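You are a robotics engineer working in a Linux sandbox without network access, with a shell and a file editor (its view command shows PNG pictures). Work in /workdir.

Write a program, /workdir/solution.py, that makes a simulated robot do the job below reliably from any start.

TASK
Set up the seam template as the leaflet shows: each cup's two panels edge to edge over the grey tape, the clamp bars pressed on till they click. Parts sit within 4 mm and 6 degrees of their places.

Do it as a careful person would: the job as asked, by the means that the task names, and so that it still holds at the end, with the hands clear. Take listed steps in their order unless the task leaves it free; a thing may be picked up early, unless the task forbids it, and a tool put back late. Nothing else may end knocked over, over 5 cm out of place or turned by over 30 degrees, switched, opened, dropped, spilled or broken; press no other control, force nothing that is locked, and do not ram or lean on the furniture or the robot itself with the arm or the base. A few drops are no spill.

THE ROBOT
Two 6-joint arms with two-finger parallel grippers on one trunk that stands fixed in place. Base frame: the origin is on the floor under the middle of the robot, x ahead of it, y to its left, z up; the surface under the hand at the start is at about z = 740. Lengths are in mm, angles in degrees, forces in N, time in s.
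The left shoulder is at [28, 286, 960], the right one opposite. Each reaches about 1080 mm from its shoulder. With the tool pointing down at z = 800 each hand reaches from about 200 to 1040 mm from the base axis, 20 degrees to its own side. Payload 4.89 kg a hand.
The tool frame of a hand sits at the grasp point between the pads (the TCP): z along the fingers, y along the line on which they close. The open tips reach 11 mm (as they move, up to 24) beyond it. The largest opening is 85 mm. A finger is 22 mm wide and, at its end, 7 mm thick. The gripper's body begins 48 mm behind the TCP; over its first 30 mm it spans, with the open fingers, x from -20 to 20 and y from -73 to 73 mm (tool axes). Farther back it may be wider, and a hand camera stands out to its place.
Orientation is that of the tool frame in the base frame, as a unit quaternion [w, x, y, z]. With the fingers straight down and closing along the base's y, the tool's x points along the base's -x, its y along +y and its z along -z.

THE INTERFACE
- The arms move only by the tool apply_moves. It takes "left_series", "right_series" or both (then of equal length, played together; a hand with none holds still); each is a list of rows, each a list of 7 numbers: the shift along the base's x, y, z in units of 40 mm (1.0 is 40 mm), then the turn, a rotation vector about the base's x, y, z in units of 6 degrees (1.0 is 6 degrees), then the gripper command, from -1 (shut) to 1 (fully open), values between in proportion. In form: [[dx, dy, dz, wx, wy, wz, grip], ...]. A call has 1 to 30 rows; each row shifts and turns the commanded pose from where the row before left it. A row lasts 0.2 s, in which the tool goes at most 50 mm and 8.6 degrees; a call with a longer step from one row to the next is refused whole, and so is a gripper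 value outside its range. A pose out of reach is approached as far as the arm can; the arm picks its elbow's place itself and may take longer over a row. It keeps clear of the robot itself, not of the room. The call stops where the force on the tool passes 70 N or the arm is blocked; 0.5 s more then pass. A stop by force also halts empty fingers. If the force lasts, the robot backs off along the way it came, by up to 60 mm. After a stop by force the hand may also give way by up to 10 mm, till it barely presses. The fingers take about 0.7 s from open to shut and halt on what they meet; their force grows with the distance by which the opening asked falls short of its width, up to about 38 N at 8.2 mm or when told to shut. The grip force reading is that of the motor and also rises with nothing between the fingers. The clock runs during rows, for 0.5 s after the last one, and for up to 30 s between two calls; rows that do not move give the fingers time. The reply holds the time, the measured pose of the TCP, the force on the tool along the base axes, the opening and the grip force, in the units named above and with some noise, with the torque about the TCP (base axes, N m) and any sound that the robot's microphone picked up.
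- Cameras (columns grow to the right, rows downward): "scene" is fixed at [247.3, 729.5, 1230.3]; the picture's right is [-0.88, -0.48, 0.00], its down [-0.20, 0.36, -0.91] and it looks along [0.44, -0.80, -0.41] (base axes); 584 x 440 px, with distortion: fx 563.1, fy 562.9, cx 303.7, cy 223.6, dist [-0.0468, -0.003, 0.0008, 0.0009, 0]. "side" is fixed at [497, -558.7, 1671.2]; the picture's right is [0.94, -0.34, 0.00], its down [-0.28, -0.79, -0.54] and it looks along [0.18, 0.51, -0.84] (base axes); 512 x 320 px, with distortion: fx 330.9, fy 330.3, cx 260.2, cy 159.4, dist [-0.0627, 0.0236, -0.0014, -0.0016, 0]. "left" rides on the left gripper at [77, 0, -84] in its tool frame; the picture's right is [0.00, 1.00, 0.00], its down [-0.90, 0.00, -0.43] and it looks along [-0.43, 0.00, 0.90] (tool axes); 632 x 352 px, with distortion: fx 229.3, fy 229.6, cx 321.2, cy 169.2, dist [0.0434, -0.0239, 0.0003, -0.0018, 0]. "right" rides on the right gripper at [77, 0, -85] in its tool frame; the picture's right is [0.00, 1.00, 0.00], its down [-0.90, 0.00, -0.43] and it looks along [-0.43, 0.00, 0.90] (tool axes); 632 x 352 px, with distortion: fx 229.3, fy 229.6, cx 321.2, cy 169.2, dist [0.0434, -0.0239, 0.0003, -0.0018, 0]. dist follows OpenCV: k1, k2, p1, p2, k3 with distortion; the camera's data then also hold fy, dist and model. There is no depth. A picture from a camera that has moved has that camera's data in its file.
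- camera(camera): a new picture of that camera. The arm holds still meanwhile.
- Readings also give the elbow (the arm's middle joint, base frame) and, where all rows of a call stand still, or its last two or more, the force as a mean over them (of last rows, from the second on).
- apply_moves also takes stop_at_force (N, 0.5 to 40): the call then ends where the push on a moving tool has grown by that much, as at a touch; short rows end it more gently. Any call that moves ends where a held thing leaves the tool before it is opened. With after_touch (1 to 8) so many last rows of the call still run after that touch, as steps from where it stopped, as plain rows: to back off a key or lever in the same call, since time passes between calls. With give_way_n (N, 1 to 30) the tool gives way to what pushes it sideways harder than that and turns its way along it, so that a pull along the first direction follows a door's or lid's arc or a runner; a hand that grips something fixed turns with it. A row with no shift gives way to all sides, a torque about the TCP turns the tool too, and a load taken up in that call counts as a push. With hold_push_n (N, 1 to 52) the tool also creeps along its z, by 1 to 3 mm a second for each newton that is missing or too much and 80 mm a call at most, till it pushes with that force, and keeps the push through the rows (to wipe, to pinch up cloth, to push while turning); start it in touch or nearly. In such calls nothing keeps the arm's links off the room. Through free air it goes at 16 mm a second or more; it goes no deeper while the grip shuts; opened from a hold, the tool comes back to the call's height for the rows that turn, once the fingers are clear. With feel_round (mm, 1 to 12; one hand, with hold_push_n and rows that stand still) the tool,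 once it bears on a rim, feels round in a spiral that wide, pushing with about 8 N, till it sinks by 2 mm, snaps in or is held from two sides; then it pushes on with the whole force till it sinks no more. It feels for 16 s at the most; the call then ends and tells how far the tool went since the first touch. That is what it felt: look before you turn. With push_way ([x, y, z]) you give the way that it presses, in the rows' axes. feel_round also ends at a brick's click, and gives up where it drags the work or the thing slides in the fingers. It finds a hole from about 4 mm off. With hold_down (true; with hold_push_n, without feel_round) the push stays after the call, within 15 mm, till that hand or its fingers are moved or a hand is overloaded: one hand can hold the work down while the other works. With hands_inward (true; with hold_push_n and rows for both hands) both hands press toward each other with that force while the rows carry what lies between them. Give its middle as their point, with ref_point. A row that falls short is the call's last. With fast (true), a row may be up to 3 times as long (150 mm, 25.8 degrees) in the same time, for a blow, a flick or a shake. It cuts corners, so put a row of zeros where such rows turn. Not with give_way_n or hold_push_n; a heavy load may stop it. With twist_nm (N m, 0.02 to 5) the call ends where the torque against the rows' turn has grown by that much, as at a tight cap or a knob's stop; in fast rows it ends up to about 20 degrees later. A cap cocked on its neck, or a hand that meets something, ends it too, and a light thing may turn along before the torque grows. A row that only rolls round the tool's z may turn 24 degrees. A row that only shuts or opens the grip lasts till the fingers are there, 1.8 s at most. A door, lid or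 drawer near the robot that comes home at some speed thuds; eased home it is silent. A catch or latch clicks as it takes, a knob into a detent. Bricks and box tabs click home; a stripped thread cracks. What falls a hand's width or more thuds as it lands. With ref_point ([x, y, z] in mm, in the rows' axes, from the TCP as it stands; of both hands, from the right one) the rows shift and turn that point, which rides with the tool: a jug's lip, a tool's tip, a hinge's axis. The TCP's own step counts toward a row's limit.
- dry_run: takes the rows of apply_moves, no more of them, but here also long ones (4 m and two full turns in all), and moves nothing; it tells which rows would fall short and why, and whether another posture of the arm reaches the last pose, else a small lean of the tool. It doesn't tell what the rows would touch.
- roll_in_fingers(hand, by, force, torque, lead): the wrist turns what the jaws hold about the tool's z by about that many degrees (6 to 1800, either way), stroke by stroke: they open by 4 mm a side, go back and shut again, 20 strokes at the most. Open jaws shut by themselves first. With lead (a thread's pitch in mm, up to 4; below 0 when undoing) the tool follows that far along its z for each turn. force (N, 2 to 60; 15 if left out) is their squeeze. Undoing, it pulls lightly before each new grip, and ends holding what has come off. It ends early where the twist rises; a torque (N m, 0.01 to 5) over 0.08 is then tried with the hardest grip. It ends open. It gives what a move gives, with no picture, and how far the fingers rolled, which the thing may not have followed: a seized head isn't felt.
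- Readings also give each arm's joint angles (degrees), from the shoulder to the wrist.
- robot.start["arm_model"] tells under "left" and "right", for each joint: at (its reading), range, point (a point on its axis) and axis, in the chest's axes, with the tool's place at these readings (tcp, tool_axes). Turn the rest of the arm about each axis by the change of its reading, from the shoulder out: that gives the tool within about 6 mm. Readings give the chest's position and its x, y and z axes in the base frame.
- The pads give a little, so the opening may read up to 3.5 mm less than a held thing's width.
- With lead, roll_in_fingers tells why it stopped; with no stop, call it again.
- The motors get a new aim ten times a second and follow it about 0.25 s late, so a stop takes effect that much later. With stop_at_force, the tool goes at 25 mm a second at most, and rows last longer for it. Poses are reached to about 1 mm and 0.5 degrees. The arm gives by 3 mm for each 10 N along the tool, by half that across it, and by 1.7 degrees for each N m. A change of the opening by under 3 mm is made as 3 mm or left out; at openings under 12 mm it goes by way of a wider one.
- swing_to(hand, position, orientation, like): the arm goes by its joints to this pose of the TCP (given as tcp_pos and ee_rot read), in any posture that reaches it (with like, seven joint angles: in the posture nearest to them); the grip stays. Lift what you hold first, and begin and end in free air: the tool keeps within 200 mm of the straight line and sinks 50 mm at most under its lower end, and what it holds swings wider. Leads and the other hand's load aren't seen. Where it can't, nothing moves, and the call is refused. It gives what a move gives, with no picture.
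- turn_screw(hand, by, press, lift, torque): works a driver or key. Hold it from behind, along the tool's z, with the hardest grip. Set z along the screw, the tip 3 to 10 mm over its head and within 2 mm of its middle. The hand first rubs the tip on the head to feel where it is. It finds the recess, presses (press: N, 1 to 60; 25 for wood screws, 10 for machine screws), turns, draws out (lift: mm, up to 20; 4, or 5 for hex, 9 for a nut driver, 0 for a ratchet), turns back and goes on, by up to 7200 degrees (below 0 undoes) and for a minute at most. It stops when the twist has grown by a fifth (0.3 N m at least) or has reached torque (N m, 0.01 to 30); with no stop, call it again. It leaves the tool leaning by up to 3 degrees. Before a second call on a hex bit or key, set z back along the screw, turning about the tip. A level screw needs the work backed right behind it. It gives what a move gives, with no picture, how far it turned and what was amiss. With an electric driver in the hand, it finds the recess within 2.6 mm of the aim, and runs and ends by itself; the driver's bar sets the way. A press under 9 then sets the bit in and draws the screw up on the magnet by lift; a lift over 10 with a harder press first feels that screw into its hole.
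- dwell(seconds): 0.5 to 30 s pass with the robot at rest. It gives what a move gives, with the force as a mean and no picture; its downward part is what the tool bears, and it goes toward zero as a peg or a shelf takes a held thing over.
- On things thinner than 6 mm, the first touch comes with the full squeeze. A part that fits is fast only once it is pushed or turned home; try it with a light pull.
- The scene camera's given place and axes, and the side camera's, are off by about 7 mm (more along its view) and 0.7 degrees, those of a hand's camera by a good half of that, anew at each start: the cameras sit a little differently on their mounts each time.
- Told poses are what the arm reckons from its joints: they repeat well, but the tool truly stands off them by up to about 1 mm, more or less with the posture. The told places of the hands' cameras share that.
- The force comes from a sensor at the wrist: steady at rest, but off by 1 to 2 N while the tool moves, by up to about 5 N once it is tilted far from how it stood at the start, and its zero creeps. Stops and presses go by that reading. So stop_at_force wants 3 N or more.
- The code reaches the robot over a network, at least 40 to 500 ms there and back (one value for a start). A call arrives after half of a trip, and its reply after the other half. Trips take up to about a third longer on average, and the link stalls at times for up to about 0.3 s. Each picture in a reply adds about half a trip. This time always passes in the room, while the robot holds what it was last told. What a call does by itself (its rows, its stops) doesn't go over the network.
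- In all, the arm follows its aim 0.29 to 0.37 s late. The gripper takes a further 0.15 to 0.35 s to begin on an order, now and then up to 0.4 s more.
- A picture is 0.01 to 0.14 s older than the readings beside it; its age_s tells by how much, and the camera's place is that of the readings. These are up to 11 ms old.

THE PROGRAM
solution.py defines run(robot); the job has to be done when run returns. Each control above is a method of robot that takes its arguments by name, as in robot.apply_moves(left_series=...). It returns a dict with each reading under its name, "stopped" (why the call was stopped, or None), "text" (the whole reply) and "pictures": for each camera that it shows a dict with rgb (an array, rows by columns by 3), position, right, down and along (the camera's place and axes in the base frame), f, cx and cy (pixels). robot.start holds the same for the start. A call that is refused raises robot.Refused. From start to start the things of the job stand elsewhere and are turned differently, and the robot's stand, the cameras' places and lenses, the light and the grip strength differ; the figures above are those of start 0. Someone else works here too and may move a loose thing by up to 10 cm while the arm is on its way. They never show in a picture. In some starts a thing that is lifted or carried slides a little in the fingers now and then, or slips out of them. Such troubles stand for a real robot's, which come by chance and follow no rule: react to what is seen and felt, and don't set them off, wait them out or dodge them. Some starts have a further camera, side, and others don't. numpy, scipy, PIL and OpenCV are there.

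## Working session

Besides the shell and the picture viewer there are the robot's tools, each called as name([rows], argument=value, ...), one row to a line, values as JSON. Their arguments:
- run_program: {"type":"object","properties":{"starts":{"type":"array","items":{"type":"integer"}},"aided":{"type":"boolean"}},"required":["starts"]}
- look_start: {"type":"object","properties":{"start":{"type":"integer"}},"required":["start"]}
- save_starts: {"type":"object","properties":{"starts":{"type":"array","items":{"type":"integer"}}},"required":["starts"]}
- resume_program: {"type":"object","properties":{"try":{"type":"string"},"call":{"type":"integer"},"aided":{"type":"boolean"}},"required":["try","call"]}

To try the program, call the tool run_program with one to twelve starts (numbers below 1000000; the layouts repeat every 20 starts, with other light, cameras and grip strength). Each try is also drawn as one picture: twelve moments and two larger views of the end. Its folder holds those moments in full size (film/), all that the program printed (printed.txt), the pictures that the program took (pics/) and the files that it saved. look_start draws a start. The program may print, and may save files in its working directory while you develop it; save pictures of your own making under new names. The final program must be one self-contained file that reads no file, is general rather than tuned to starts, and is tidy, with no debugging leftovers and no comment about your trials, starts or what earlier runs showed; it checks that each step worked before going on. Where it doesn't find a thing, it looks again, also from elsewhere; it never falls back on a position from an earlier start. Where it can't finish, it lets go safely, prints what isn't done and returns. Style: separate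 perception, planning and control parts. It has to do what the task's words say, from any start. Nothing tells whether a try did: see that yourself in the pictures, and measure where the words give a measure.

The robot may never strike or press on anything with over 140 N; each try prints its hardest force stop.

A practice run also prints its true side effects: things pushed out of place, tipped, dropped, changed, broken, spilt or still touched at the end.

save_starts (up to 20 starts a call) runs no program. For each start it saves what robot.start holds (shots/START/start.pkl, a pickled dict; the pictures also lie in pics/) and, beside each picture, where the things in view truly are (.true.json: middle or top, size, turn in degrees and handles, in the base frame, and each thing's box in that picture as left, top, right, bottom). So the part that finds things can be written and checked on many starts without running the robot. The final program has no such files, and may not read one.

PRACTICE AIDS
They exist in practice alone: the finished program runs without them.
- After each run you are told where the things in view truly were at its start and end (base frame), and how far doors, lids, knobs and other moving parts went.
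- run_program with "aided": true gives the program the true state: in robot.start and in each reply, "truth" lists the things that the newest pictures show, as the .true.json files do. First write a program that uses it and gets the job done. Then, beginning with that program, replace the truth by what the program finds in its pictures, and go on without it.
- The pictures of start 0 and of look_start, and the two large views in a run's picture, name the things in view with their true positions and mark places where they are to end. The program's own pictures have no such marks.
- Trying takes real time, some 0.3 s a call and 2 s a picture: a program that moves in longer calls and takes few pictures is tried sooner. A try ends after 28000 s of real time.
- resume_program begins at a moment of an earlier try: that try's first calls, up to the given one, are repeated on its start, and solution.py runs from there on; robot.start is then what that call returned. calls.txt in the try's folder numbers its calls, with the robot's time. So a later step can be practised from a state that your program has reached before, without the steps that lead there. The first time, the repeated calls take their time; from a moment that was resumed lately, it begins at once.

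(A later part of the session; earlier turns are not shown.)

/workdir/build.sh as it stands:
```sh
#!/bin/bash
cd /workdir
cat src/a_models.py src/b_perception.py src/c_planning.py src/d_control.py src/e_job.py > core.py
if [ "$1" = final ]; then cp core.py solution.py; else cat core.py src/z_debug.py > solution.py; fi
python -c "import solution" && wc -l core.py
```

```bash
cd /workdir && sed -n 316,352p src/b_perception.py; cat src/c_planning.py
```

```text
def fit_mount(fits, height):
    """From fits of the template in several views: the camera's correction, the template's pose
    and the median misfit. The template's height is known; that settles the camera's."""
    guess = levelled(fits[0].pose, height)
    found = [fit.edges[0] for fit in fits]

    def residuals(x):
        pose = guess @ small_move([x[6], x[7], 0, 0, 0, x[8]])
        return np.concatenate([misfit(edges, pose, edges.view.told @ small_move(x))
                               for edges in found])

    x = np.zeros(9)
    for scale in (20, 5, 1.5):
        x = solve(residuals, x, (4, 4, 4, 0.4, 0.4, 0.4, 50, 50, 10), scale)
    pose = guess @ small_move([x[6], x[7], 0, 0, 0, x[8]])
    return small_move(x), pose, np.percentile(np.abs(residuals(x)), 85)


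# ---- Panels and bars ------------------------------------------------------------------

# For each colour: a mix of red, green and blue that falls at a part's edge, the least that it
# is inside the edge, the most that it is outside, whether the sides look like the top, and by
# how many pixels blur makes the part look larger.
EdgeRule = namedtuple("EdgeRule", "mix inside outside with_sides swell")
EDGE_RULES = {"black": EdgeRule((-1 / 3, -1 / 3, -1 / 3), -0.28, 0.0, True, -0.25),
              "beige": EdgeRule((1, 0, -1), 0.14, 1.0, False, 0.15),
              "pink": EdgeRule((1, -1, 0), 0.13, 1.0, False, 0.15),
              "blue": EdgeRule((-0.5, -0.5, 1), 0.06, 0.07, True, 0.15)}


def colour_mask(rgb, colour):
    """Which of these white-balanced colours are the named one."""
    red, green, blue = np.moveaxis(np.maximum(rgb, 0) + 0.02, -1, 0)
    if colour == "blue":
        return (blue > 1.45 * red) & (blue > 1.2 * green) & (blue > red + 0.1)
# ======================================================================================
# Planning
# ======================================================================================

# A grip is the tool's pose in the part's frame. Goals are poses in the template's frame.
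Plan = namedtuple("Plan", "cost arm grip entry goal")

# A clearing takes a part to a goal: dragged by fingers set on the spot, else carried.
Clearing = namedtuple("Clearing", "part goal spot")

# How the fingers come down round a part: by how much they are opened beyond its width, how far
# they stand off its middle, and how far short of the grip's depth they may be stopped.
Entry = namedtuple("Entry", "margin aside short")
ENTRIES = [Entry(margin, aside, short) for short in (0.0, 1.8)
           for margin, aside in ((16, 0), (10, 0), (6, 0), (10, 3.5), (10, -3.5))]

TOOL_LENGTH = 242.0
WRIST_REACH = (250.0, 905.0)
WRIST_TURN, WRIST_TILT = 120.0, 30.0
RELEASE_MARGIN = 5.0
LEAST_ROOM = 0.5

# The wide panel is laid a little over the seam's line and the slim one a finger's width off.
# Pushed to its place, the slim one then takes the wide one along, which shuts the seam. The
# shut fingers push flat on a slanted edge, so that the panel also drifts along the seam.
LEAD, STAND_OFF, DRIFT = 2.0, 15.0, 1.0
PUSHER = frame(8, -40, 1.8, -4.8) @ frame(0, 1 - FINGER_THICKNESS, tip_reach(0)) @ FINGERS_DOWN


def tool_over(place, height, yaw=0.0):
    """The tool pointing straight down at this height over a pose."""
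    return frame(*place[:2, 3], place[2, 3] + height, yaw) @ FINGERS_DOWN


def heading_of(tool):
    return yaw_of(tool @ FINGERS_DOWN)


def heading_along(pose):
    """The heading, turned as little as may be, at which the tool lines up with the pose."""
    return (yaw_of(pose) + 90) % 180 - 90


def reach_of(arm, tool):
    wrist = carry(tool, (0, 0, -TOOL_LENGTH))
    return norm(wrist[:2] - arm.base[:2])


def can_reach(arm, tool):
    return (WRIST_REACH[0] <= reach_of(arm, tool) <= WRIST_REACH[1]
            and abs(heading_of(tool)) <= WRIST_TURN and tilt_of(tool @ FINGERS_DOWN) <= WRIST_TILT)


def clear_height(scene):
    """The height from which on things may be moved about."""
    tops = [part.corners()[:, 2].max() for part in scene.others() if not part.held]
    return max([scene.template[2, 3] + PIN_HEIGHT + 5] + tops) + 7


def lookouts(scene, near=None):
    """Poses of the tool from which to look for things: round the given pose, then all over."""
    poses = []
    if near is not None:
        spot = frame(*near[:2, 3], scene.template[2, 3])
        poses += [tool_over(spot, 130), tool_over(frame(x=-70) @ spot, 170)]
    for y, x in product((0, 220, -220, 420, -420), (-170, -20, -300)):
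        poses.append(tool_over(scene.template @ frame(x, y), 170))
    return poses


# ---- Carrying -------------------------------------------------------------------------


def grips_of(part):
    """The grips on a part, each with its rank. After every second setback another comes first."""
    shape = part.shape
    height = shape.tip + tip_reach(shape.width)
    return [(frame(x, y, height, turn) @ FINGERS_DOWN, (i - part.setbacks // 2) % len(shape.grips))
            for i, (x, y) in enumerate(shape.grips) for turn in (0, 180)]


def room_to_pick(scene, part, tool):
    """The room that the fingers have round the part with the first entry that leaves them
    enough (else with the best), and that entry. The tips sink as they close, so the open
    fingers are taken to reach that deep."""
    options = []
    for entry in ENTRIES:
        opening, play = part.shape.width + entry.margin, entry.margin / 2 - abs(entry.aside)
        depth = tip_reach(part.shape.width) - tip_reach(opening) - entry.short
        fingers = fingers_at(tool @ frame(y=entry.aside, z=depth), opening)
        room = scene.room_for(fingers[:4], part)
        options.append((room._replace(size=min(room.size, play)), entry))
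        if room.size >= play / 2:
            return options[-1]
    return max(options, key=lambda option: option[0].size)


def room_to_place(scene, part, goal, grip):
    pose = scene.template @ goal
    solids = fingers_at(pose @ grip, part.shape.width + RELEASE_MARGIN)[:4]
    if part.shape is BAR:
        return min(scene.room_for(solids, part), scene.room_for(part.solids(pose)[1:], part),
                   key=lambda room: room.size)
    return scene.room_for(solids + part.solids(pose), part)


def bottleneck(scene, part, goal):
    """The least room met in picking the part and placing it at the goal, with the best grip."""
    return max((min(room_to_pick(scene, part, part.pose @ grip)[0],
                    room_to_place(scene, part, goal, grip), key=lambda room: room.size)
                for grip, _ in grips_of(part)[::2]), key=lambda room: room.size)


def plan_direct(scene, arms, part, start, goal):
    """The best way for one hand to take the part from the start to the goal, or None."""
    goals = [goal, goal @ frame(yaw=180)] if part.shape is BAR else [goal]
    plans = []
    for (grip, rank), goal in product(grips_of(part), goals):
        pick, place = start @ grip, scene.template @ goal @ grip
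        able = [arm for arm in arms if can_reach(arm, pick) and can_reach(arm, place)]
        if not able:
            continue
        room, entry = room_to_pick(scene, part, pick)
        if min(room.size, room_to_place(scene, part, goal, grip).size) < LEAST_ROOM:
            continue
        cost = (30 * rank + 100 * entry.short - 40 * min(room.size, 5)
                + 0.3 * norm(pick[:3, 3] - place[:3, 3])
                + 0.3 * (abs(heading_of(pick)) + abs(heading_of(place))))
        for arm in able:
            effort = (reach_of(arm, pick) + reach_of(arm, place)
                      + 0.1 * abs(heading_of(pick) - heading_of(arm.pose)))
            plans.append(Plan(cost + effort, arm, grip, entry, goal))
    return min(plans, key=lambda plan: plan.cost, default=None)


def free_spots(scene, part, near):
    """Goals where the part can be set down for a while, those next to the given one first."""
    spots = [frame(x, y, BOARD.top, yaw)
             for x in range(-205, -110, 15) for y in range(-140, 141, 35) for yaw in (90, -90)]
    if part.shape is not BAR:
        spots += [frame(0, y, 0, yaw) for y in range(-130, 131, 13) for yaw in (0, 90, -90)]
    spots.sort(key=lambda spot: norm(spot[:2, 3] - near[:2, 3]) + abs(yaw_of(spot)))
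    for spot in spots:
        on_board = BOARD.plan_distance(part.corners(spot)).max() < -5
        if on_board and scene.room_for(part.solids(scene.template @ spot), part).size > 14:
            yield spot


def plan_transfer(scene, arms, part, goal):
    """The next carry toward the goal: straight there, else to a spot from which that works."""
    plan = plan_direct(scene, arms, part, part.pose, goal)
    if plan is not None or bottleneck(scene, part, goal).size < LEAST_ROOM:
        return plan
    for spot in free_spots(scene, part, goal):
        plan = plan_direct(scene, arms, part, part.pose, spot)
        if plan and plan_direct(scene, arms, part, scene.template @ spot, goal):
            return plan
    return None


# ---- Clearing the way -----------------------------------------------------------------


def drags_of(scene, part):
    """The ways to slide a part so that it ends flat on a surface. A bar goes lengthwise only, so
    that it can't tip over."""
    start = scene.on_template(part)
    if part.shape is BAR:
        ways = product((50, 75, 100), (yaw_of(start), yaw_of(start) + 180))
    else:
        ways = product((8, STAND_OFF, 25, 40, 60), (-90, 90, 180, 0, -135, 135, -45, 45))

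    def room_at(pose):
        return scene.room_for(part.solids(scene.template @ pose), part).size

    least, propped = min(room_at(start) - 0.5, 1.0), tilt_of(start) > 3
    underside = part.corners(start @ frame(z=-part.shape.prisms[-1].top))[:, 2].max()
    for distance, heading in ways:
        if any(np.cos(np.radians(heading - stuck)) > 0.9 for stuck in part.stuck):
            continue
        shift = carry(frame(yaw=heading), (distance, 0, 0))
        level, beyond = (scene.surface_under(part.middle() + scene.template[:3, :3] @ way)
                         for way in (shift, 1.25 * shift))
        goal = levelled(frame(*shift) @ start, level)
        passable = propped or room_at(frame(*shift / 2) @ start) > least
        if level == beyond < underside + 1.5 and passable and room_at(goal) > least:
            yield Clearing(part, goal, part.top())


def righting_of(scene, bar):
    """A bar on its side stands up when its upper edge is drawn away from its rib, near an end."""
    edge = np.copysign(8, bar.pose[2, 1])
    spots = sorted((carry(bar.pose, (x, edge, 2)) for x in (-66, 66)), key=lambda spot: spot[2])
    away = -bar.pose[:3, 2] * (1, 1, 0)
    goal = levelled(frame(*12 * away / norm(away)) @ bar.pose, bar.corners()[:, 2].min())
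    return Clearing(bar, inv(scene.template) @ goal, spots[len(bar.stuck) % 2])


def plan_clearing(scene, arms, part, goal):
    """A drag of the part, or a drag or carry of what hems it in, that gets it past that."""
    culprit = bottleneck(scene, part, goal).culprit
    movable = [thing for thing in (part, culprit) if thing is not None and not thing.clamped]
    for thing in movable:
        if thing.shape is BAR and tilt_of(thing.pose) > TOPPLED:
            return righting_of(scene, thing)
    options = [option for thing in movable for option in drags_of(scene, thing)]
    options.sort(key=lambda option: round(norm(
        option.goal[:2, 3] - scene.on_template(option.part)[:2, 3])))
    if culprit in movable:
        options += [Clearing(culprit, spot, None)
                    for spot in islice(free_spots(scene, culprit, scene.on_template(culprit)), 12)
                    if plan_direct(scene, arms, culprit, culprit.pose, spot)]
    partly = None
    for option in options:
        kept, option.part.pose = option.part.pose, scene.template @ option.goal
        room = bottleneck(scene, part, goal)
        option.part.pose = kept
        if room.size >= LEAST_ROOM + 2:
            return option
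        if partly is None and room.culprit not in (culprit, None):
            partly = option
    return partly


# ---- Judging the work -----------------------------------------------------------------


def offset_in_cup(scene, panel):
    """How a panel lies on its cup: along the seam, across it, turned; inf if not flat on it."""
    if panel.pose is not None:
        pose = frame(y=-CUPS[panel.colour]) @ scene.on_template(panel)
        if abs(pose[2, 3]) < 2.5 and tilt_of(pose) < 2.5:
            return np.r_[(panel.middle(pose) - panel.middle(np.eye(4)))[:2], yaw_of(pose)]
    return np.full(3, np.inf)


def lies_within(scene, panel, along, across, turn):
    x, y, yaw = offset_in_cup(scene, panel)
    return abs(x) <= along and across[0] <= y <= across[1] and abs(yaw) <= turn


def misplacement(scene, colour):
    """How far a cup's pair is from lying edge to edge in its place, as a share of what is
    allowed."""
    wide, slim = scene.pairs[colour]
    offsets = np.array([offset_in_cup(scene, wide), offset_in_cup(scene, slim)])
    if np.isinf(offsets).any():
        return np.inf
    gap = (inv(slim.pose) @ wide.pose)[1, 3]
    return max(norm(offsets[:, :2], axis=1).max() / ALLOWED_SHIFT,
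               np.abs(offsets[:, 2]).max() / ALLOWED_TURN, gap / ALLOWED_SEAM, -gap / ALLOWED_SHIFT)


def loose_on_cup(scene, colour):
    """The panels of this colour that lie about their cup with no bar on them."""
    cup = scene.template @ frame(y=CUPS[colour])
    return [panel for panel in scene.pairs[colour] if panel.pose is not None and not panel.clamped
            and norm(panel.pose[:2, 3] - cup[:2, 3]) < 40]


def bar_on(scene, seat):
    """The bar that is clamped on this seat, or None."""
    return next((bar for bar in scene.bars
                 if bar.clamped and norm(scene.on_template(bar)[:3, 3] - seat[:3, 3]) < 10), None)
```

```bash
cd /workdir && cat src/d_control.py src/z_debug.py
```

```text
# ======================================================================================
# Control
# ======================================================================================

# Paces are in mm a row.
TRAVEL, CARRY, RISE, APPROACH, SLIDE, CREEP = 45.0, 25.0, 12.0, 5.0, 1.5, 1.0
TOUCH, BUMP, DRAG_PUSH = 3.5, 6.0, 5.0
PRESSES = (22.0, 32.0, 40.0)
ARM_STIFFNESS = 1.9
PANEL_SQUEEZE = 5.0
THREADED = 4.3
STILL = np.zeros(6)


class Mishap(Exception):
    """A step did not work out."""


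def numbers_of(tool):
    upright = Rotation.from_matrix((tool @ FINGERS_DOWN)[:3, :3])
    return np.r_[tool[:3, 3], upright.as_euler("ZYX", degrees=True)]


class Arm:
    """One arm with its gripper and camera. While it holds a part, `hold` is that part's pose in
    the tool's frame and `origin` the tool's pose where it took it. `rise` corrects the heights
    that it tells."""

    def __init__(self, robot, side):
        self.robot, self.side = robot, side
        self.sign = 1 if side == "left" else -1
        start = robot.start
        self.base = np.add(start["chest position"], start["arm_model"][side]["point"][0])
        self.rise = 0.0
        self.read(start)
        self.camera = Camera(start["pictures"][side], self.pose)
        self.opening = FULL_OPENING
        self.heard = ""
        self.part = self.hold = self.origin = self.held_gap = None

    def read(self, reply):
        w, x, y, z = reply[self.side + "_ee_rot"]
        self.pose = raised(frame(*reply[self.side + "_tcp_pos"]), self.rise)
        self.pose[:3, :3] = Rotation.from_quat([x, y, z, w]).as_matrix()
        self.gap = reply[self.side + "_finger_gap"]
        self.push = reply[self.side + "_ft_force"][2]

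    def view(self):
        picture = self.robot.camera(camera=self.side)["pictures"][self.side]
        return View(picture, self.camera, self.gap, self.rise)

    def correct_heights(self, by):
        self.rise += by
        self.pose = raised(self.pose, by)

    def play(self, steps, **options):
        """Run steps (shift, rotation vector) and give the reason if they were stopped."""
        grip = 2 * self.opening / FULL_OPENING - 1
        rows = [[float(value) for value in (*step[:3] / 40, *step[3:] / 6, grip)] for step in steps]
        for first in range(0, len(rows), 30):
            options[self.side + "_series"] = rows[first:first + 30]
            try:
                reply = self.robot.apply_moves(**options)
            except self.robot.Refused as refusal:
                raise Mishap(f"a move of the {self.side} arm was refused: {refusal}")
            self.read(reply)
            self.heard += str(reply.get("heard", ""))
            if self.part is not None:
                self.follow_part()
            if reply["stopped"]:
                return reply["stopped"]
        return None

    def follow_part(self):
        part = self.part
        part.pose = self.pose @ self.hold
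        if self.gap < self.held_gap - 3:
            self.part = None
            part.lose()
            raise Mishap(f"the {part} has left the fingers")

    def move(self, target, pace, guard=None):
        """Go straight to the pose. With a guard, tell whether a touch ended the move."""
        start, end = numbers_of(self.pose), numbers_of(target)
        count = int(max(norm(end[:3] - start[:3]) / pace, norm(end[3:] - start[3:]) / 7)) + 1
        shares = np.linspace(0, 1, count + 1)
        if pace > APPROACH:
            shares = np.r_[0, shares[1] / 3, shares[1:-1], 1 - shares[1] / 3, 1]
        poses = [frame(*(start + share * (end - start))) for share in shares]
        steps = [np.r_[b[:3, 3] - a[:3, 3], turn_between(a, b)] for a, b in zip(poses, poses[1:])]
        stop = self.play(steps + [STILL], **({"stop_at_force": guard} if guard else {}))
        if stop and not (guard and "force" in stop):
            raise Mishap(stop)
        return bool(stop)

    def settle(self, target, tolerance):
        """Correct what the arm's friction has left of the way to the pose."""
        for _ in range(2):
            if norm(self.pose[:2, 3] - target[:2, 3]) > tolerance:
                self.move(target, APPROACH)

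    def set_opening(self, opening):
        self.opening = opening
        self.play([STILL] * 3)

    def lowest(self, tool):
        """The height of the lowest point of the fingers and what they hold, at this pose."""
        solids = fingers_at(tool, min(self.gap, self.opening))[:2]
        if self.part is not None:
            solids = solids + self.part.solids(tool @ self.hold)
        return corners_of(solids)[:, 2].min()

    def above(self, tool, height):
        return raised(tool, max(0.0, height - self.lowest(tool)))

    def travel(self, target, height, opening=None):
        """Go to the pose, or as near over it as keeps everything above this height."""
        if self.lowest(self.pose) < height - 2:
            self.move(self.above(self.pose, height), RISE)
        if opening is not None:
            self.opening = opening
        self.move(self.above(target, height), TRAVEL if self.part is None else CARRY)

    def lower(self, target, beyond):
        """Come down along the tool to the pose, and at most so far beyond it. Tell how far short
        of the pose something was touched (-inf if nothing was)."""
        close = target @ frame(z=-4)
        touched = self.move(close, APPROACH, BUMP)
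        if not touched:
            self.settle(close, 0.9)
            touched = self.move(target @ frame(z=beyond), CREEP, TOUCH)
        return (inv(self.pose) @ target)[2, 3] if touched else -np.inf

    def feel_height(self, tool, depth):
        """The height of what the shut fingers meet, going down from this pose."""
        self.opening = 0.0
        self.move(tool, TRAVEL)
        if not self.move(raised(tool, -depth), SLIDE, TOUCH):
            raise Mishap("the fingers met nothing")
        height = self.pose[2, 3] - tip_reach(0)
        self.move(tool, RISE)
        return height

    def grasp(self, part, grip, entry):
        """Come down from over the part and close on it."""
        tool, width = part.pose @ grip @ frame(y=entry.aside), part.shape.width
        self.opening = width + entry.margin
        self.move(tool @ frame(z=-35), CARRY)
        above_grip = self.lower(tool, 0.0) + tip_reach(width) - tip_reach(self.gap)
        if above_grip > (5.5 if part.shape is BAR else 3.6):
            raise Mishap(f"the fingers met something on the way to the {part}")
        self.set_opening(0.0 if part.shape is BAR else width - PANEL_SQUEEZE)
        if abs(self.gap - width) > 2.5:
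            raise Mishap(f"the fingers did not close on the {part}")
        self.part, self.origin, self.held_gap, part.held = part, self.pose, self.gap, True
        x, _, z = (inv(self.pose) @ tool)[:3, 3]
        self.hold, part.stuck = frame(x=x, z=z) @ inv(grip), []

    def lift(self, height):
        if self.move(self.above(self.pose, height), APPROACH, BUMP):
            raise Mishap(f"the {self.part} is caught")

    def release(self, margin=RELEASE_MARGIN):
        if self.part is not None:
            self.part.held = self.part.checked = False
        self.part = self.hold = None
        self.set_opening(min(self.gap + margin, FULL_OPENING))

    def thread(self, seated):
        """Lower the held bar over the pins, feeling round for them if it lands on their tops.
        Tell whether it has got down to where it needs pressing."""
        over = raised(seated, PIN_HEIGHT - PIN_SHOULDER + 2)
        if not self.move(over, APPROACH, BUMP):
            self.settle(over, 0.5)
            self.move(raised(self.pose, seated[2, 3] - self.pose[2, 3] - 4), CREEP, BUMP)
        if THREADED < self.pose[2, 3] - seated[2, 3] < PIN_HEIGHT - PIN_SHOULDER + 3:
            self.play([STILL] * 2, hold_push_n=9, feel_round=3)
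        return self.pose[2, 3] - seated[2, 3] <= THREADED

    def has_clicked(self):
        """Whether a fastening was heard to take hold, and not to come undone since."""
        return max(map(self.heard.rfind, ("snap", "click"))) > self.heard.rfind("pop")

    def press(self):
        """Press the held bar down, harder each time, till it clicks. Tell whether it is fast."""
        for force in PRESSES:
            if self.has_clicked():
                return True
            if not self.move(raised(self.pose, -force / ARM_STIFFNESS - 6), SLIDE, force):
                self.ease_off()
        return self.has_clicked() or self.move(raised(self.pose, 8), CREEP, 3.0)

    def ease_off(self):
        for _ in range(3):
            if self.push > TOUCH:
                self.play([np.array([0, 0, self.push / ARM_STIFFNESS / 4, 0, 0, 0])] * 4)

    def shove(self, start, end):
        """Bring the shut fingers down at the start, slide them to the end and back off."""
        if self.lower(start, 0.0) > 1.0:
            raise Mishap("the fingers met something on the way down to push")
        blocked = self.move(end, SLIDE, BUMP)
        self.move(self.pose @ inv(end) @ start, APPROACH)
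        if blocked:
            raise Mishap("the push was blocked")

    def drag(self, start, shift):
        """Set the shut fingers on a part at the start and slide it along under a light push."""
        self.lower(start, 10.0)
        count = int(norm(shift) / SLIDE) + 1
        steps = [STILL] * 3 + [np.r_[shift / count, 0, 0, 0, 0]] * count + [STILL]
        self.play(steps, hold_push_n=DRAG_PUSH, stop_at_force=2 * BUMP)




# ---- debug ----
import pickle as _pk, time as _time, copy as _copy, traceback as _tb
_L=[]; _state={'n':0,'truth':None,'t':0,'job':None}
def _f(P): return 'None' if P is None else '[%.1f %.1f %.1f | %.1f t%.1f]'%(*P[:3,3],yaw_of(P),tilt_of(P))
class _R:
    def __init__(s,r): s.r=r; s.start=r.start; s.Refused=r.Refused
    def apply_moves(s,**k):
        o=s.r.apply_moves(**k); _state['n']+=1; _state['t']=o['t']; h='left' if 'left_series' in k else 'right'
        if o.get('truth'): _state['truth']=o['truth']
        print('  #%d %.0fs %s n%d g%s'%(_state['n'],o['t'],h[0],len(k[h+'_series']),k.get('stop_at_force','-')),o[h+'_tcp_pos'],'F',o[h+'_ft_force'],'gap',o[h+'_finger_gap'],o.get('heard',''),'TOUCH' if 'changed by as much' in (o['stopped'] or '') else (o['stopped'] or '')[:200],['FEEL '+l for l in o['text'].splitlines() if 'first touch' in l] if 'feel_round' in k else '')
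        return o
    def camera(s,**k):
        o=s.r.camera(**k); _state['n']+=1
        if o.get('truth'): _state['truth']=o['truth']
        return o
def _err(p,pose=None):
    pose=p.pose if pose is None else pose
    if not _state['truth'] or pose is None: return ''
    o=p.shape.prisms[0].outline; c=carry(pose,[*((o.min(0)+o.max(0))/2),9.5 if p.shape is BAR else 2.5])
    T=[t for t in _state['truth'] if t['name'].split()[0]==p.shape.name.split()[0]]
    if not T: return ''
    t=min(T,key=lambda t:norm(c-t['centre']))
    return 'err %s yaw %.1f tilt %s'%(np.round(c-t['centre'],1),(yaw_of(pose)-t['yaw']-90+90)%180-90,t['tilt'])
_view=Arm.view
def _v(self):
    if len(_L)>260: raise KeyError('picture cap')
    v=_view(self); v.n=_state['n']; j=_state['job']
    _L.append(dict(n=v.n,side=self.side,gap=v.gap,rise=self.rise,cam=_copy.deepcopy(vars(self.camera)),template=j.scene.template,truth=_state['truth'],hold=self.hold,
        parts=[(p.pose,p.held,p.clamped) for p in j.scene.parts]))
    print('  #%d picture %s'%(v.n,self.side)); return v
Arm.view=_v
_upd=Scene.update
def _u(self,view):
    t0=_time.process_time(); old=[None if p.pose is None else p.pose.copy() for p in self.parts]; _upd(self,view)
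    print('    update %.1fs template'%(_time.process_time()-t0),_f(self.template))
    for i,(p,o) in enumerate(zip(self.parts,old)):
        if (o is None)!=(p.pose is None) or (o is not None and not is_near(o,p.pose,2,2)): print('      *',i,p,_f(o),'->',_f(p.pose),_err(p))
Scene.update=_u
_loc=Scene.locate
def _l(self,views,part,guess):
    f=_loc(self,views,part,guess)
    if part.pose is not None: print('    locate',part,len(views),_f(f.pose),'on T',_f(inv(self.template)@f.pose),'sup %.2f/%d'%(f.support,f.count),_err(part,f.pose))
    return f
Scene.locate=_l
_lh=Scene.locate_held
def _h(self,view,part):
    P=_lh(self,view,part)
    print('    held',part,None if P is None else ('change %s %s'%(np.round((inv(part.pose)@P)[:3,3],1),np.round(turn_between(part.pose,P),1)),_err(part,P)))
    return P
Scene.locate_held=_h
_fm=fit_mount
def fit_mount(fits,h):
    r=_fm(fits,h); print('    mount',np.round(r[0][:3,3],1),np.round(turn_between(np.eye(4),r[0]),2),_f(r[1]),'err %.2f'%r[2],[(round(f.support,2),int(f.count)) for f in fits],np.round(fits[0].edges[0].view.camera.white)); return r
def _wrap(name):
    g=getattr(Job,name)
    def w(self,*a,**k):
        if name!='find' or a[0].pose is None: print('>',name,*[_f(x) if isinstance(x,np.ndarray) else getattr(x,'side',str(x)[:30]) for x in a[:2] if not isinstance(x,Plan)])
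        return g(self,*a,**k)
    setattr(Job,name,w)
for _n in('fetch','set_down','recover','clamp','push_seam_shut','inspect','calibrate','clear_way','drag','examine','review','find'): _wrap(_n)
TEST=[]
_th=Arm.thread
def _t(self,seated):
    o=TEST.pop(0) if TEST else (0,0); print('> thread',o,_f(seated)); return _th(self,frame(*o)@seated)
Arm.thread=_t
_dr=Job.drag
def _g(self,part,goal,spot):
    a=self.scene.on_template(part); _dr(self,part,goal,spot)
    print('  DRAG',part,_f(a),'goal',_f(goal),'got',_f(None if part.pose is None else self.scene.on_template(part)))
Job.drag=_g
DROPS=7; _rng=[None]
_lu=Job.line_up
def _d(self,plan):
    arm=plan.arm
    if _rng[0] is None: _rng[0]=np.random.default_rng(int(self.robot.start['pictures']['left']['rgb'].sum())+SEED)
    if _state.get('drops',0)<DROPS and _rng[0].random()<(0.3 if arm.part.shape is BAR else 0.35) and norm((self.target(plan)-arm.pose)[:2,3])>30:
        _state['drops']=_state.get('drops',0)+1; u=_rng[0].random()
        a,b=numbers_of(arm.pose),numbers_of(arm.above(self.target(plan),clear_height(self.scene)))
        self.go(arm,frame(*(a+u*(b-a)))@FINGERS_DOWN)
        print('  DROP',arm.part,'share %.2f'%u,'at',_f(inv(self.scene.template)@arm.part.pose))
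        o=arm.opening; arm.set_opening(arm.gap+12); arm.set_opening(o)
    return _lu(self,plan)
Job.line_up=_d; SEED=0
_init=Job.__init__
def _i(self,r): _init(self,r); _state['job']=self
Job.__init__=_i
_run=run
RESUME=None
def _resume(R):
    import base64; S=_pk.loads(base64.b64decode(RESUME)); r=R.r
    if S['pre']:
        a=S['pre']; o=r.apply_moves(**{a+'_series':[[0,0,0,0,0,0,2*22/85-1]]*3}); print('PRE',o.get('heard'))
    st=dict(r.dwell(seconds=0.5)); st.update(S['start']); st['pictures']={a:r.camera(camera=a)['pictures'][a] for a in('left','right')}; R.start=st
    _L.extend([dict(n=-1,side='left'),dict(n=-2,side='right')])
    def ready(self):
        for a in self.arms: vars(a.camera).update(S['cam'][a.side]); a.correct_heights(S['rise'][a.side]); a.opening=a.gap
        self.scene.template=S['template']; self.active=min(self.arms,key=lambda a:a.pose[2,3])
        for p,(P,h,c) in zip(self.scene.parts,S['parts']):
            p.pose,p.clamped=P,c
            if h: p.lose()
        self.recover()
    Job.get_ready=ready
def run(robot):
    import sys,io
    buf=io.StringIO(); out=sys.stdout; sys.stdout=buf; t0=_time.time()
    R=_R(robot)
    try:
        if RESUME: _resume(R)
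        _run(R)
    except Exception: _tb.print_exc(file=buf)
    finally:
        sc=_state['job'].scene
        if sc.template is not None:
            print('FINAL',[(c,np.round(offset_in_cup(sc,w),1).tolist(),np.round(offset_in_cup(sc,s),1).tolist()) for c,(w,s) in sc.pairs.items()])
        sys.stdout=out; open('trace.txt','w').write(buf.getvalue()); _pk.dump(_L,open('log.pkl','wb'))
        said=Counter(line[:100] for line in buf.getvalue().splitlines() if (not line.startswith((' ','>')) or 'File' in line) and not line.startswith('FINAL') and not (line.startswith('Trying') and 'left the fingers' in line))
        for line,n in said.items(): print(n,line)
        print('drops',_state.get('drops',0))
        print('calls',_state['n'],'pictures',len(_L),'robot s',_state['t'],'real s',round(_time.time()-t0),'cpu',round(_time.process_time()))
```

```bash
cd /workdir && cat src/e_job.py; cat resume.py tr.sh
```

```text
# ======================================================================================
# The job
# ======================================================================================

PARKING = (520.0, 420.0, 960.0)
LOOK_HEIGHT = 45.0
TRIES, MOST_MISHAPS = 20, 40


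class Job:
    def __init__(self, robot):
        self.robot = robot
        self.arms = [Arm(robot, "left"), Arm(robot, "right")]
        self.active = self.arms[0]
        self.scene = Scene()
        self.tries, self.pushes, self.mishaps = Counter(), Counter(), 0

    # ---- Getting about ----------------------------------------------------------------

    def park(self, arm):
        x, y, z = PARKING
        place = frame(x, arm.sign * y, z) @ FINGERS_DOWN
        if not is_near(arm.pose, place, 20, 5):
            arm.travel(place, min(arm.lowest(arm.pose) + 80, z - 60), FULL_OPENING)

    def go(self, arm, tool, opening=None):
        """Take this hand over the pose, with the other one out of its way."""
        for other in self.arms:
            if other is not arm:
                self.park(other)
        self.active = arm
        known = self.scene.template is not None
        arm.travel(tool, clear_height(self.scene) if known else TABLE_HEIGHT + 100, opening)

    def arm_for(self, *tools):
        """The arm for these poses: the one at work if it reaches them, else the nearest."""
        if all(can_reach(self.active, tool) for tool in tools):
            return self.active
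        return min(self.arms, key=lambda arm: max(reach_of(arm, tool) for tool in tools))

    # ---- Looking ----------------------------------------------------------------------

    def look(self, arm):
        """Take a picture and learn from it, first of what the hand holds."""
        view, part = arm.view(), arm.part
        if part is not None:
            part.pose = view.tool @ arm.hold
            pose = self.scene.locate_held(view, part)
            if pose is None:
                raise Mishap(f"the {part} isn't seen in the fingers")
            part.pose, arm.hold = pose, inv(view.tool) @ pose
            arm.camera.centre_on(part.shape, arm.hold)
        self.scene.update(view)
        return view

    def find(self, part):
        """Look from one place after another till the part is found."""
        for tool in lookouts(self.scene, part.last_pose):
            if part.pose is not None:
                return
            arm = self.arm_for(tool)
            if can_reach(arm, tool):
                self.go(arm, tool, FULL_OPENING)
                self.look(arm)
        if part.pose is None:
            raise Mishap(f"the {part} is nowhere to be seen")

    def measure(self, arm, view, part):
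        """Measure a part in the view from over it; from a second side if it doesn't lie level."""
        scene = self.scene
        fit = scene.locate([view], part, part.pose)
        if fit.support < GOOD_FIT:
            part.lose()
            if not scene.search(view, part):
                return
            fit = scene.locate([view], part, part.pose)
        if tilt_of(fit.pose) > 0.2:
            here = arm.pose
            arm.move(raised(here @ frame(y=-45 * arm.sign), 30), TRAVEL)
            both = scene.locate([view, arm.view()], part, fit.pose)
            fit = both if both.support >= GOOD_FIT - 0.1 else fit
            arm.move(here, TRAVEL)
        part.pose, part.checked = fit.pose, True
        if part.shape is BAR and tilt_of(fit.pose) <= TOPPLED:
            part.pose = unrolled(fit.pose, BAR.tip + 2)

    def examine(self, part, plan=None):
        """Hover over the part, as for the plan's grip if there is one, and measure it."""
        if plan is None:
            tool = tool_over(frame(*part.top()), LOOK_HEIGHT + 20, heading_along(part.pose))
            arm, opening = self.arm_for(tool), FULL_OPENING
        else:
            tool = part.pose @ plan.grip @ frame(z=-LOOK_HEIGHT)
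            arm, opening = plan.arm, part.shape.width + plan.entry.margin
        part.checked = False
        self.go(arm, tool, opening)
        view = self.look(arm)
        if part.pose is not None:
            self.measure(arm, view, part)

    def inspect(self, colour):
        """Look straight down on a cup and measure the panels that lie loose on it."""
        scene = self.scene
        tool = tool_over(scene.template @ frame(y=CUPS[colour]), 65, yaw_of(scene.template))
        arm = self.arm_for(tool)
        self.go(arm, tool, FULL_OPENING)
        view = self.look(arm)
        for panel in loose_on_cup(scene, colour):
            self.measure(arm, view, panel)
        return view

    # ---- Getting ready ----------------------------------------------------------------

    def first_views(self):
        if self.scene.template is None:
            for arm in self.arms:
                yield View(self.robot.start["pictures"][arm.side], arm.camera, arm.gap, arm.rise)
        for x, y, arm in product((600, 750, 450), (60, 300), self.arms):
            self.go(arm, frame(x, arm.sign * y, TABLE_HEIGHT + 240) @ FINGERS_DOWN)
            yield arm.view()

    def find_template(self):
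        for view in self.first_views():
            fit = search_template(view, PLATE_HEIGHT)
            if fit.support >= GOOD_FIT and fit.count >= 3 * FEWEST_MARKS:
                self.scene.template = levelled(fit.pose, fit.pose[2, 3])
                return
        raise Mishap("the template is nowhere to be seen")

    def calibrate(self, arm):
        """Find how the hand's camera really sits, from views of the template and a touch of it.
        The same views show where the parts on this side lie."""
        scene, side = self.scene, arm.sign
        views, fits = [], []
        for x, y, height, yaw in ((-170, 150, 190, 0), (-20, 250, 150, 0), (0, 100, 80, 70),
                                  (0, 100, 80, -70), (0, 100, 70, 0)):
            self.go(arm, tool_over(scene.template @ frame(x, side * y), height, yaw), FULL_OPENING)
            views.append(arm.view())
            fit = refind_template(views[-1], scene.template, [], ANYHOW)
            if fit is not None:
                fits.append(fit)
        if len(fits) < 3:
            raise Mishap(f"the {arm.side} camera doesn't make out the template")
        arm.camera.white = plate_colour(fits)
        bare = max((frame(y=side * y) for y in (100, 65, 35)),
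                   key=lambda spot: is_bare(fits[-1], spot))
        height = arm.feel_height(tool_over(fits[-1].pose @ bare, tip_reach(0) + 14), 30)
        correction, template, error = fit_mount(fits, height)
        if error > 1.0:
            raise Mishap(f"the {arm.side} camera's views of the template disagree")
        arm.camera.correction = correction
        arm.correct_heights(PLATE_HEIGHT - height)
        scene.template = levelled(template, PLATE_HEIGHT)
        for view in views:
            scene.update(View(view.picture, arm.camera, view.gap, arm.rise))

    def get_ready(self):
        """Find the template and calibrate both cameras, starting afresh after a mishap."""
        waiting = list(self.arms)
        for tries_left in (2, 1, 0):
            try:
                self.find_template()
                while waiting:
                    self.calibrate(waiting[0])
                    waiting.pop(0)
                return
            except Mishap as mishap:
                if not tries_left:
                    raise
                print(f"Trying again: {mishap}.")

    # ---- Moving parts -----------------------------------------------------------------

    def approach(self, part, goal, may_clear):
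        """Hover over the part till a close look bears out the plan for it."""
        for _ in range(6):
            self.find(part)
            expected = part.pose
            plan = plan_transfer(self.scene, self.arms, part, goal)
            if plan is None:
                self.clear_way(part, goal, may_clear)
                continue
            self.examine(part, plan)
            if part.checked and is_near(part.pose, expected, 10, 8):
                final = plan_transfer(self.scene, self.arms, part, goal)
                if final and final.arm is plan.arm and is_near(final.grip, plan.grip, 30, 1):
                    return final
        raise Mishap(f"the {part} can't be got at")

    def clear_way(self, part, goal, may_clear):
        """Look closely at what seems to hem the part in; if it does, drag or carry it aside."""
        scene = self.scene
        for thing in (part, bottleneck(scene, part, goal).culprit):
            if thing is not None and not thing.checked and not thing.clamped:
                return self.examine(thing)
        clearing = plan_clearing(scene, self.arms, part, goal) if may_clear else None
        if clearing is None:
            part.checked = False
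            raise Mishap(f"there is no way to take the {part} to its place")
        if clearing.spot is not None:
            self.drag(*clearing)
        else:
            self.set_down(self.fetch(clearing.part, clearing.goal, may_clear=False))

    def drag(self, part, goal, spot):
        """Slide a part toward the goal, and note it if it doesn't go that way."""
        before, end = part.middle(), self.scene.template @ goal
        shift = (part.middle(end) - before)[:2]
        start = tool_over(frame(*spot), tip_reach(0), heading_along(part.pose))
        arm = self.arm_for(start, frame(*shift) @ start)
        self.go(arm, start, 0.0)
        arm.drag(start, shift)
        part.pose = end
        self.examine(part)
        if part.pose is None or (part.middle() - before)[:2] @ shift < 0.4 * shift @ shift:
            heading = np.degrees(np.arctan2(shift[1], shift[0]))
            part.stuck.append(heading - yaw_of(self.scene.template))

    def fetch(self, part, goal, may_clear=True):
        """Pick the part up and carry it on toward the goal. Give the plan that was followed."""
        try:
            plan = self.approach(part, goal, may_clear)
            plan.arm.grasp(part, plan.grip, plan.entry)
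            plan.arm.lift(clear_height(self.scene))
            self.line_up(plan)
        except Mishap:
            part.setbacks += 1
            raise
        return plan

    def target(self, plan):
        """The tool's pose that puts the held part at the plan's goal."""
        return self.scene.template @ plan.goal @ inv(plan.arm.hold)

    def line_up(self, plan):
        """Hover over the goal till a look shows the held part right over it."""
        arm = plan.arm
        for _ in range(3):
            expected = self.target(plan)
            self.go(arm, expected)
            self.look(arm)
            if is_near(self.target(plan), expected, 6, 5):
                break
        else:
            raise Mishap(f"the {arm.part} doesn't stay over its place")
        room = room_to_place(self.scene, arm.part, plan.goal, plan.grip)
        if room.size < LEAST_ROOM - 2:
            raise Mishap(f"something is in the way of the {arm.part}")
        self.go(arm, self.target(plan))

    def set_down(self, plan):
        arm, part = plan.arm, plan.arm.part
        if arm.lower(self.target(plan), 3.0) > 4.0:
            raise Mishap(f"the {part} met something over its place")
        arm.release()
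        part.pose = self.scene.template @ plan.goal

    def let_go(self, arm):
        """Put back what the hand still holds, and open it."""
        try:
            arm.ease_off()
            if arm.part is not None:
                arm.lift(clear_height(self.scene))
                self.go(arm, arm.origin)
                arm.lower(arm.origin, 10.0)
        except Mishap as mishap:
            print(f"While letting go: {mishap}.")
        arm.release()

    def recover(self):
        """After a mishap: let go, get clear and look at what has happened."""
        arm = self.active
        self.let_go(arm)
        place = frame(*arm.pose[:2, 3], self.scene.template[2, 3])
        self.go(arm, tool_over(place, 110, heading_of(arm.pose)), FULL_OPENING)
        self.look(arm)

    # ---- The steps of the leaflet -----------------------------------------------------

    def push_seam_shut(self, colour):
        """Push the slim panel against the wide one, and both to their place."""
        scene = self.scene
        wide, slim = scene.pairs[colour]
        across = max(0.3, offset_in_cup(scene, wide)[1] + 1.0) + 0.5 * self.pushes[colour]
        joined = scene.template @ frame(y=CUPS[colour] + across)
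        start, end = slim.pose @ frame(y=-5) @ PUSHER, joined @ PUSHER
        arm = self.arm_for(start, end)
        self.pushes[colour] += 1
        wide.checked = slim.checked = False
        self.go(arm, start, 0.0)
        arm.shove(start, end)
        for panel in loose_on_cup(scene, colour):
            panel.pose = joined

    def lay_pair(self, colour):
        """Take the next step toward this cup's pair lying edge to edge, and see how it went."""
        scene, cup = self.scene, frame(y=CUPS[colour])
        wide, slim = scene.pairs[colour]
        if not all(panel.checked for panel in loose_on_cup(scene, colour)):
            return self.inspect(colour)
        if not (wide.clamped or lies_within(scene, wide, 2.2, (-LEAD - 1.8, 1.5), 3.0)):
            self.set_down(self.fetch(wide, cup @ frame(y=-LEAD)))
            self.pushes[colour] = 0
        elif not (slim.clamped or lies_within(scene, slim, 2.2, (-STAND_OFF - 8, 2.0), 7.0)):
            self.set_down(self.fetch(slim, cup @ frame(-DRIFT, -STAND_OFF)))
        else:
            self.push_seam_shut(colour)
        if not all(panel.checked for panel in loose_on_cup(scene, colour)):
            self.inspect(colour)

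    def choose_bar(self, seat):
        loose = [bar for bar in self.scene.bars if not bar.clamped]
        if all(bar.pose is None for bar in loose):
            self.find(loose[0])
        plans = {bar: plan_direct(self.scene, self.arms, bar, bar.pose, seat)
                 for bar in loose if bar.pose is not None}
        return min(plans, key=lambda bar: (bar.setbacks // 2, plans[bar] is None,
                                           plans[bar].cost if plans[bar] else bar.setbacks))

    def clamp(self, colour, seat):
        """Take a bar to the seat's two pins and press it on."""
        bar = self.choose_bar(seat)
        plan = self.fetch(bar, seat)
        arm = plan.arm
        if norm(plan.goal[:3, 3] - seat[:3, 3]) > 1:
            return self.set_down(plan)
        arm.heard = ""
        for tries_left in (2, 1, 0):
            if misplacement(self.scene, colour) > 1:
                raise Mishap(f"the {colour} panels have moved")
            if arm.thread(self.target(plan)):
                break
            if not tries_left:
                raise Mishap("the bar's holes don't find the pins")
            self.line_up(plan)
        if not arm.press():
            raise Mishap("the bar doesn't click")
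        arm.heard = ""
        arm.release(10.0)
        bar.pose = self.scene.template @ plan.goal
        if "pop" in arm.heard:
            raise Mishap("the bar has sprung loose")
        bar.clamped = True
        self.scene.pairs[colour][0 if seat[1, 3] > CUPS[colour] else 1].clamped = True

    def next_step(self):
        """The leaflet's first step that isn't done and still has tries left, or None."""
        scene = self.scene
        steps = [(colour, partial(self.lay_pair, colour))
                 for colour, pair in scene.pairs.items()
                 if misplacement(scene, colour) > (1 if pair[0].clamped else AIM)]
        steps += [(number, partial(self.clamp, colour, seat))
                  for number, (colour, seat) in enumerate(SEATS)
                  if misplacement(scene, colour) <= 1 and bar_on(scene, seat) is None]
        for name, step in steps:
            if self.tries[name] < TRIES:
                self.tries[name] += 1
                return step
        return None

    def work(self):
        step = self.next_step()
        while step is not None:
            try:
                step()
                step = self.next_step()
            except Mishap as mishap:
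                self.mishaps += 1
                if self.mishaps > MOST_MISHAPS:
                    raise
                print(f"Trying again: {mishap}.")
                step = self.recover

    def review(self):
        """See that each cup's bars are still on their pins."""
        scene = self.scene
        for colour in reversed(CUPS):
            view = self.inspect(colour)
            for bar in (bar_on(scene, seat) for cup, seat in SEATS if cup == colour):
                if bar is not None and not scene.bears_out(view, bar):
                    bar.lose()

    def withdraw(self):
        for arm in sorted(self.arms, key=lambda arm: arm is not self.active):
            if arm.part is not None:
                self.let_go(arm)
            self.park(arm)

    def unfinished(self):
        scene = self.scene
        if scene.template is None:
            return ["everything"]
        return ([f"laying the {cup} panels" for cup in CUPS if misplacement(scene, cup) > 1]
                + [f"a bar on the {cup} cup" for cup, seat in SEATS if not bar_on(scene, seat)])


def run(robot):
    job = Job(robot)
    for stages in ((job.get_ready, job.work, job.review, job.work), (job.withdraw,)):
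        try:
            for stage in stages:
                stage()
        except Mishap as mishap:
            print(f"Giving up: {mishap}.")
    left = job.unfinished()
    print("Not done: " + ", ".join(left) + "." if left else "The template is set up.")
# resume.py RUN CALL [DROPS] [pre-side]: builds solution.py that goes on from the state logged at/before that call
import sys,pickle,base64,os
run,call=sys.argv[1],int(sys.argv[2]); L=[e for e in pickle.load(open('runs/%s/log.pkl'%run,'rb')) if e['n']>0]
e=[e for e in L if e['n']<=call][-1]; st=pickle.load(open('shots/0/start.pkl','rb'))
last={x['side']:x for x in L}
S=dict(start={k:st[k] for k in('arm_model','chest position')},cam={a:last[a]['cam'] for a in last},rise={a:last[a]['rise'] for a in last},template=e['template'],parts=e['parts'],pre=sys.argv[4] if len(sys.argv)>4 else None)
os.system('./build.sh'); s=open('solution.py').read().replace('RESUME=None','RESUME=%r'%base64.b64encode(pickle.dumps(S)))
s=s.replace('DROPS=7','DROPS=%s'%(sys.argv[3] if len(sys.argv)>3 else 0)); open('solution.py','w').write(s); print('state of picture',e['n'])
#!/bin/bash
# tr.sh run pattern before after
grep -v '^      \* .*err \[ *-\?[0-2]\.[0-9]* *-\?[0-2]\.[0-9]* .*yaw -\?0\.' runs/$1/trace.txt | grep -v '^    update' | grep -B$3 -A$4 -m${5:-9} -- "$2" | sed 's/clamp bar/bar/; s/ panel//; s/ F \[.*, \(-\?[0-9.]*\)\] gap/ Fz \1 gap/' | cut -c1-165
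```

```bash
cd /workdir && ./build.sh
```

```text
1798 core.py
```

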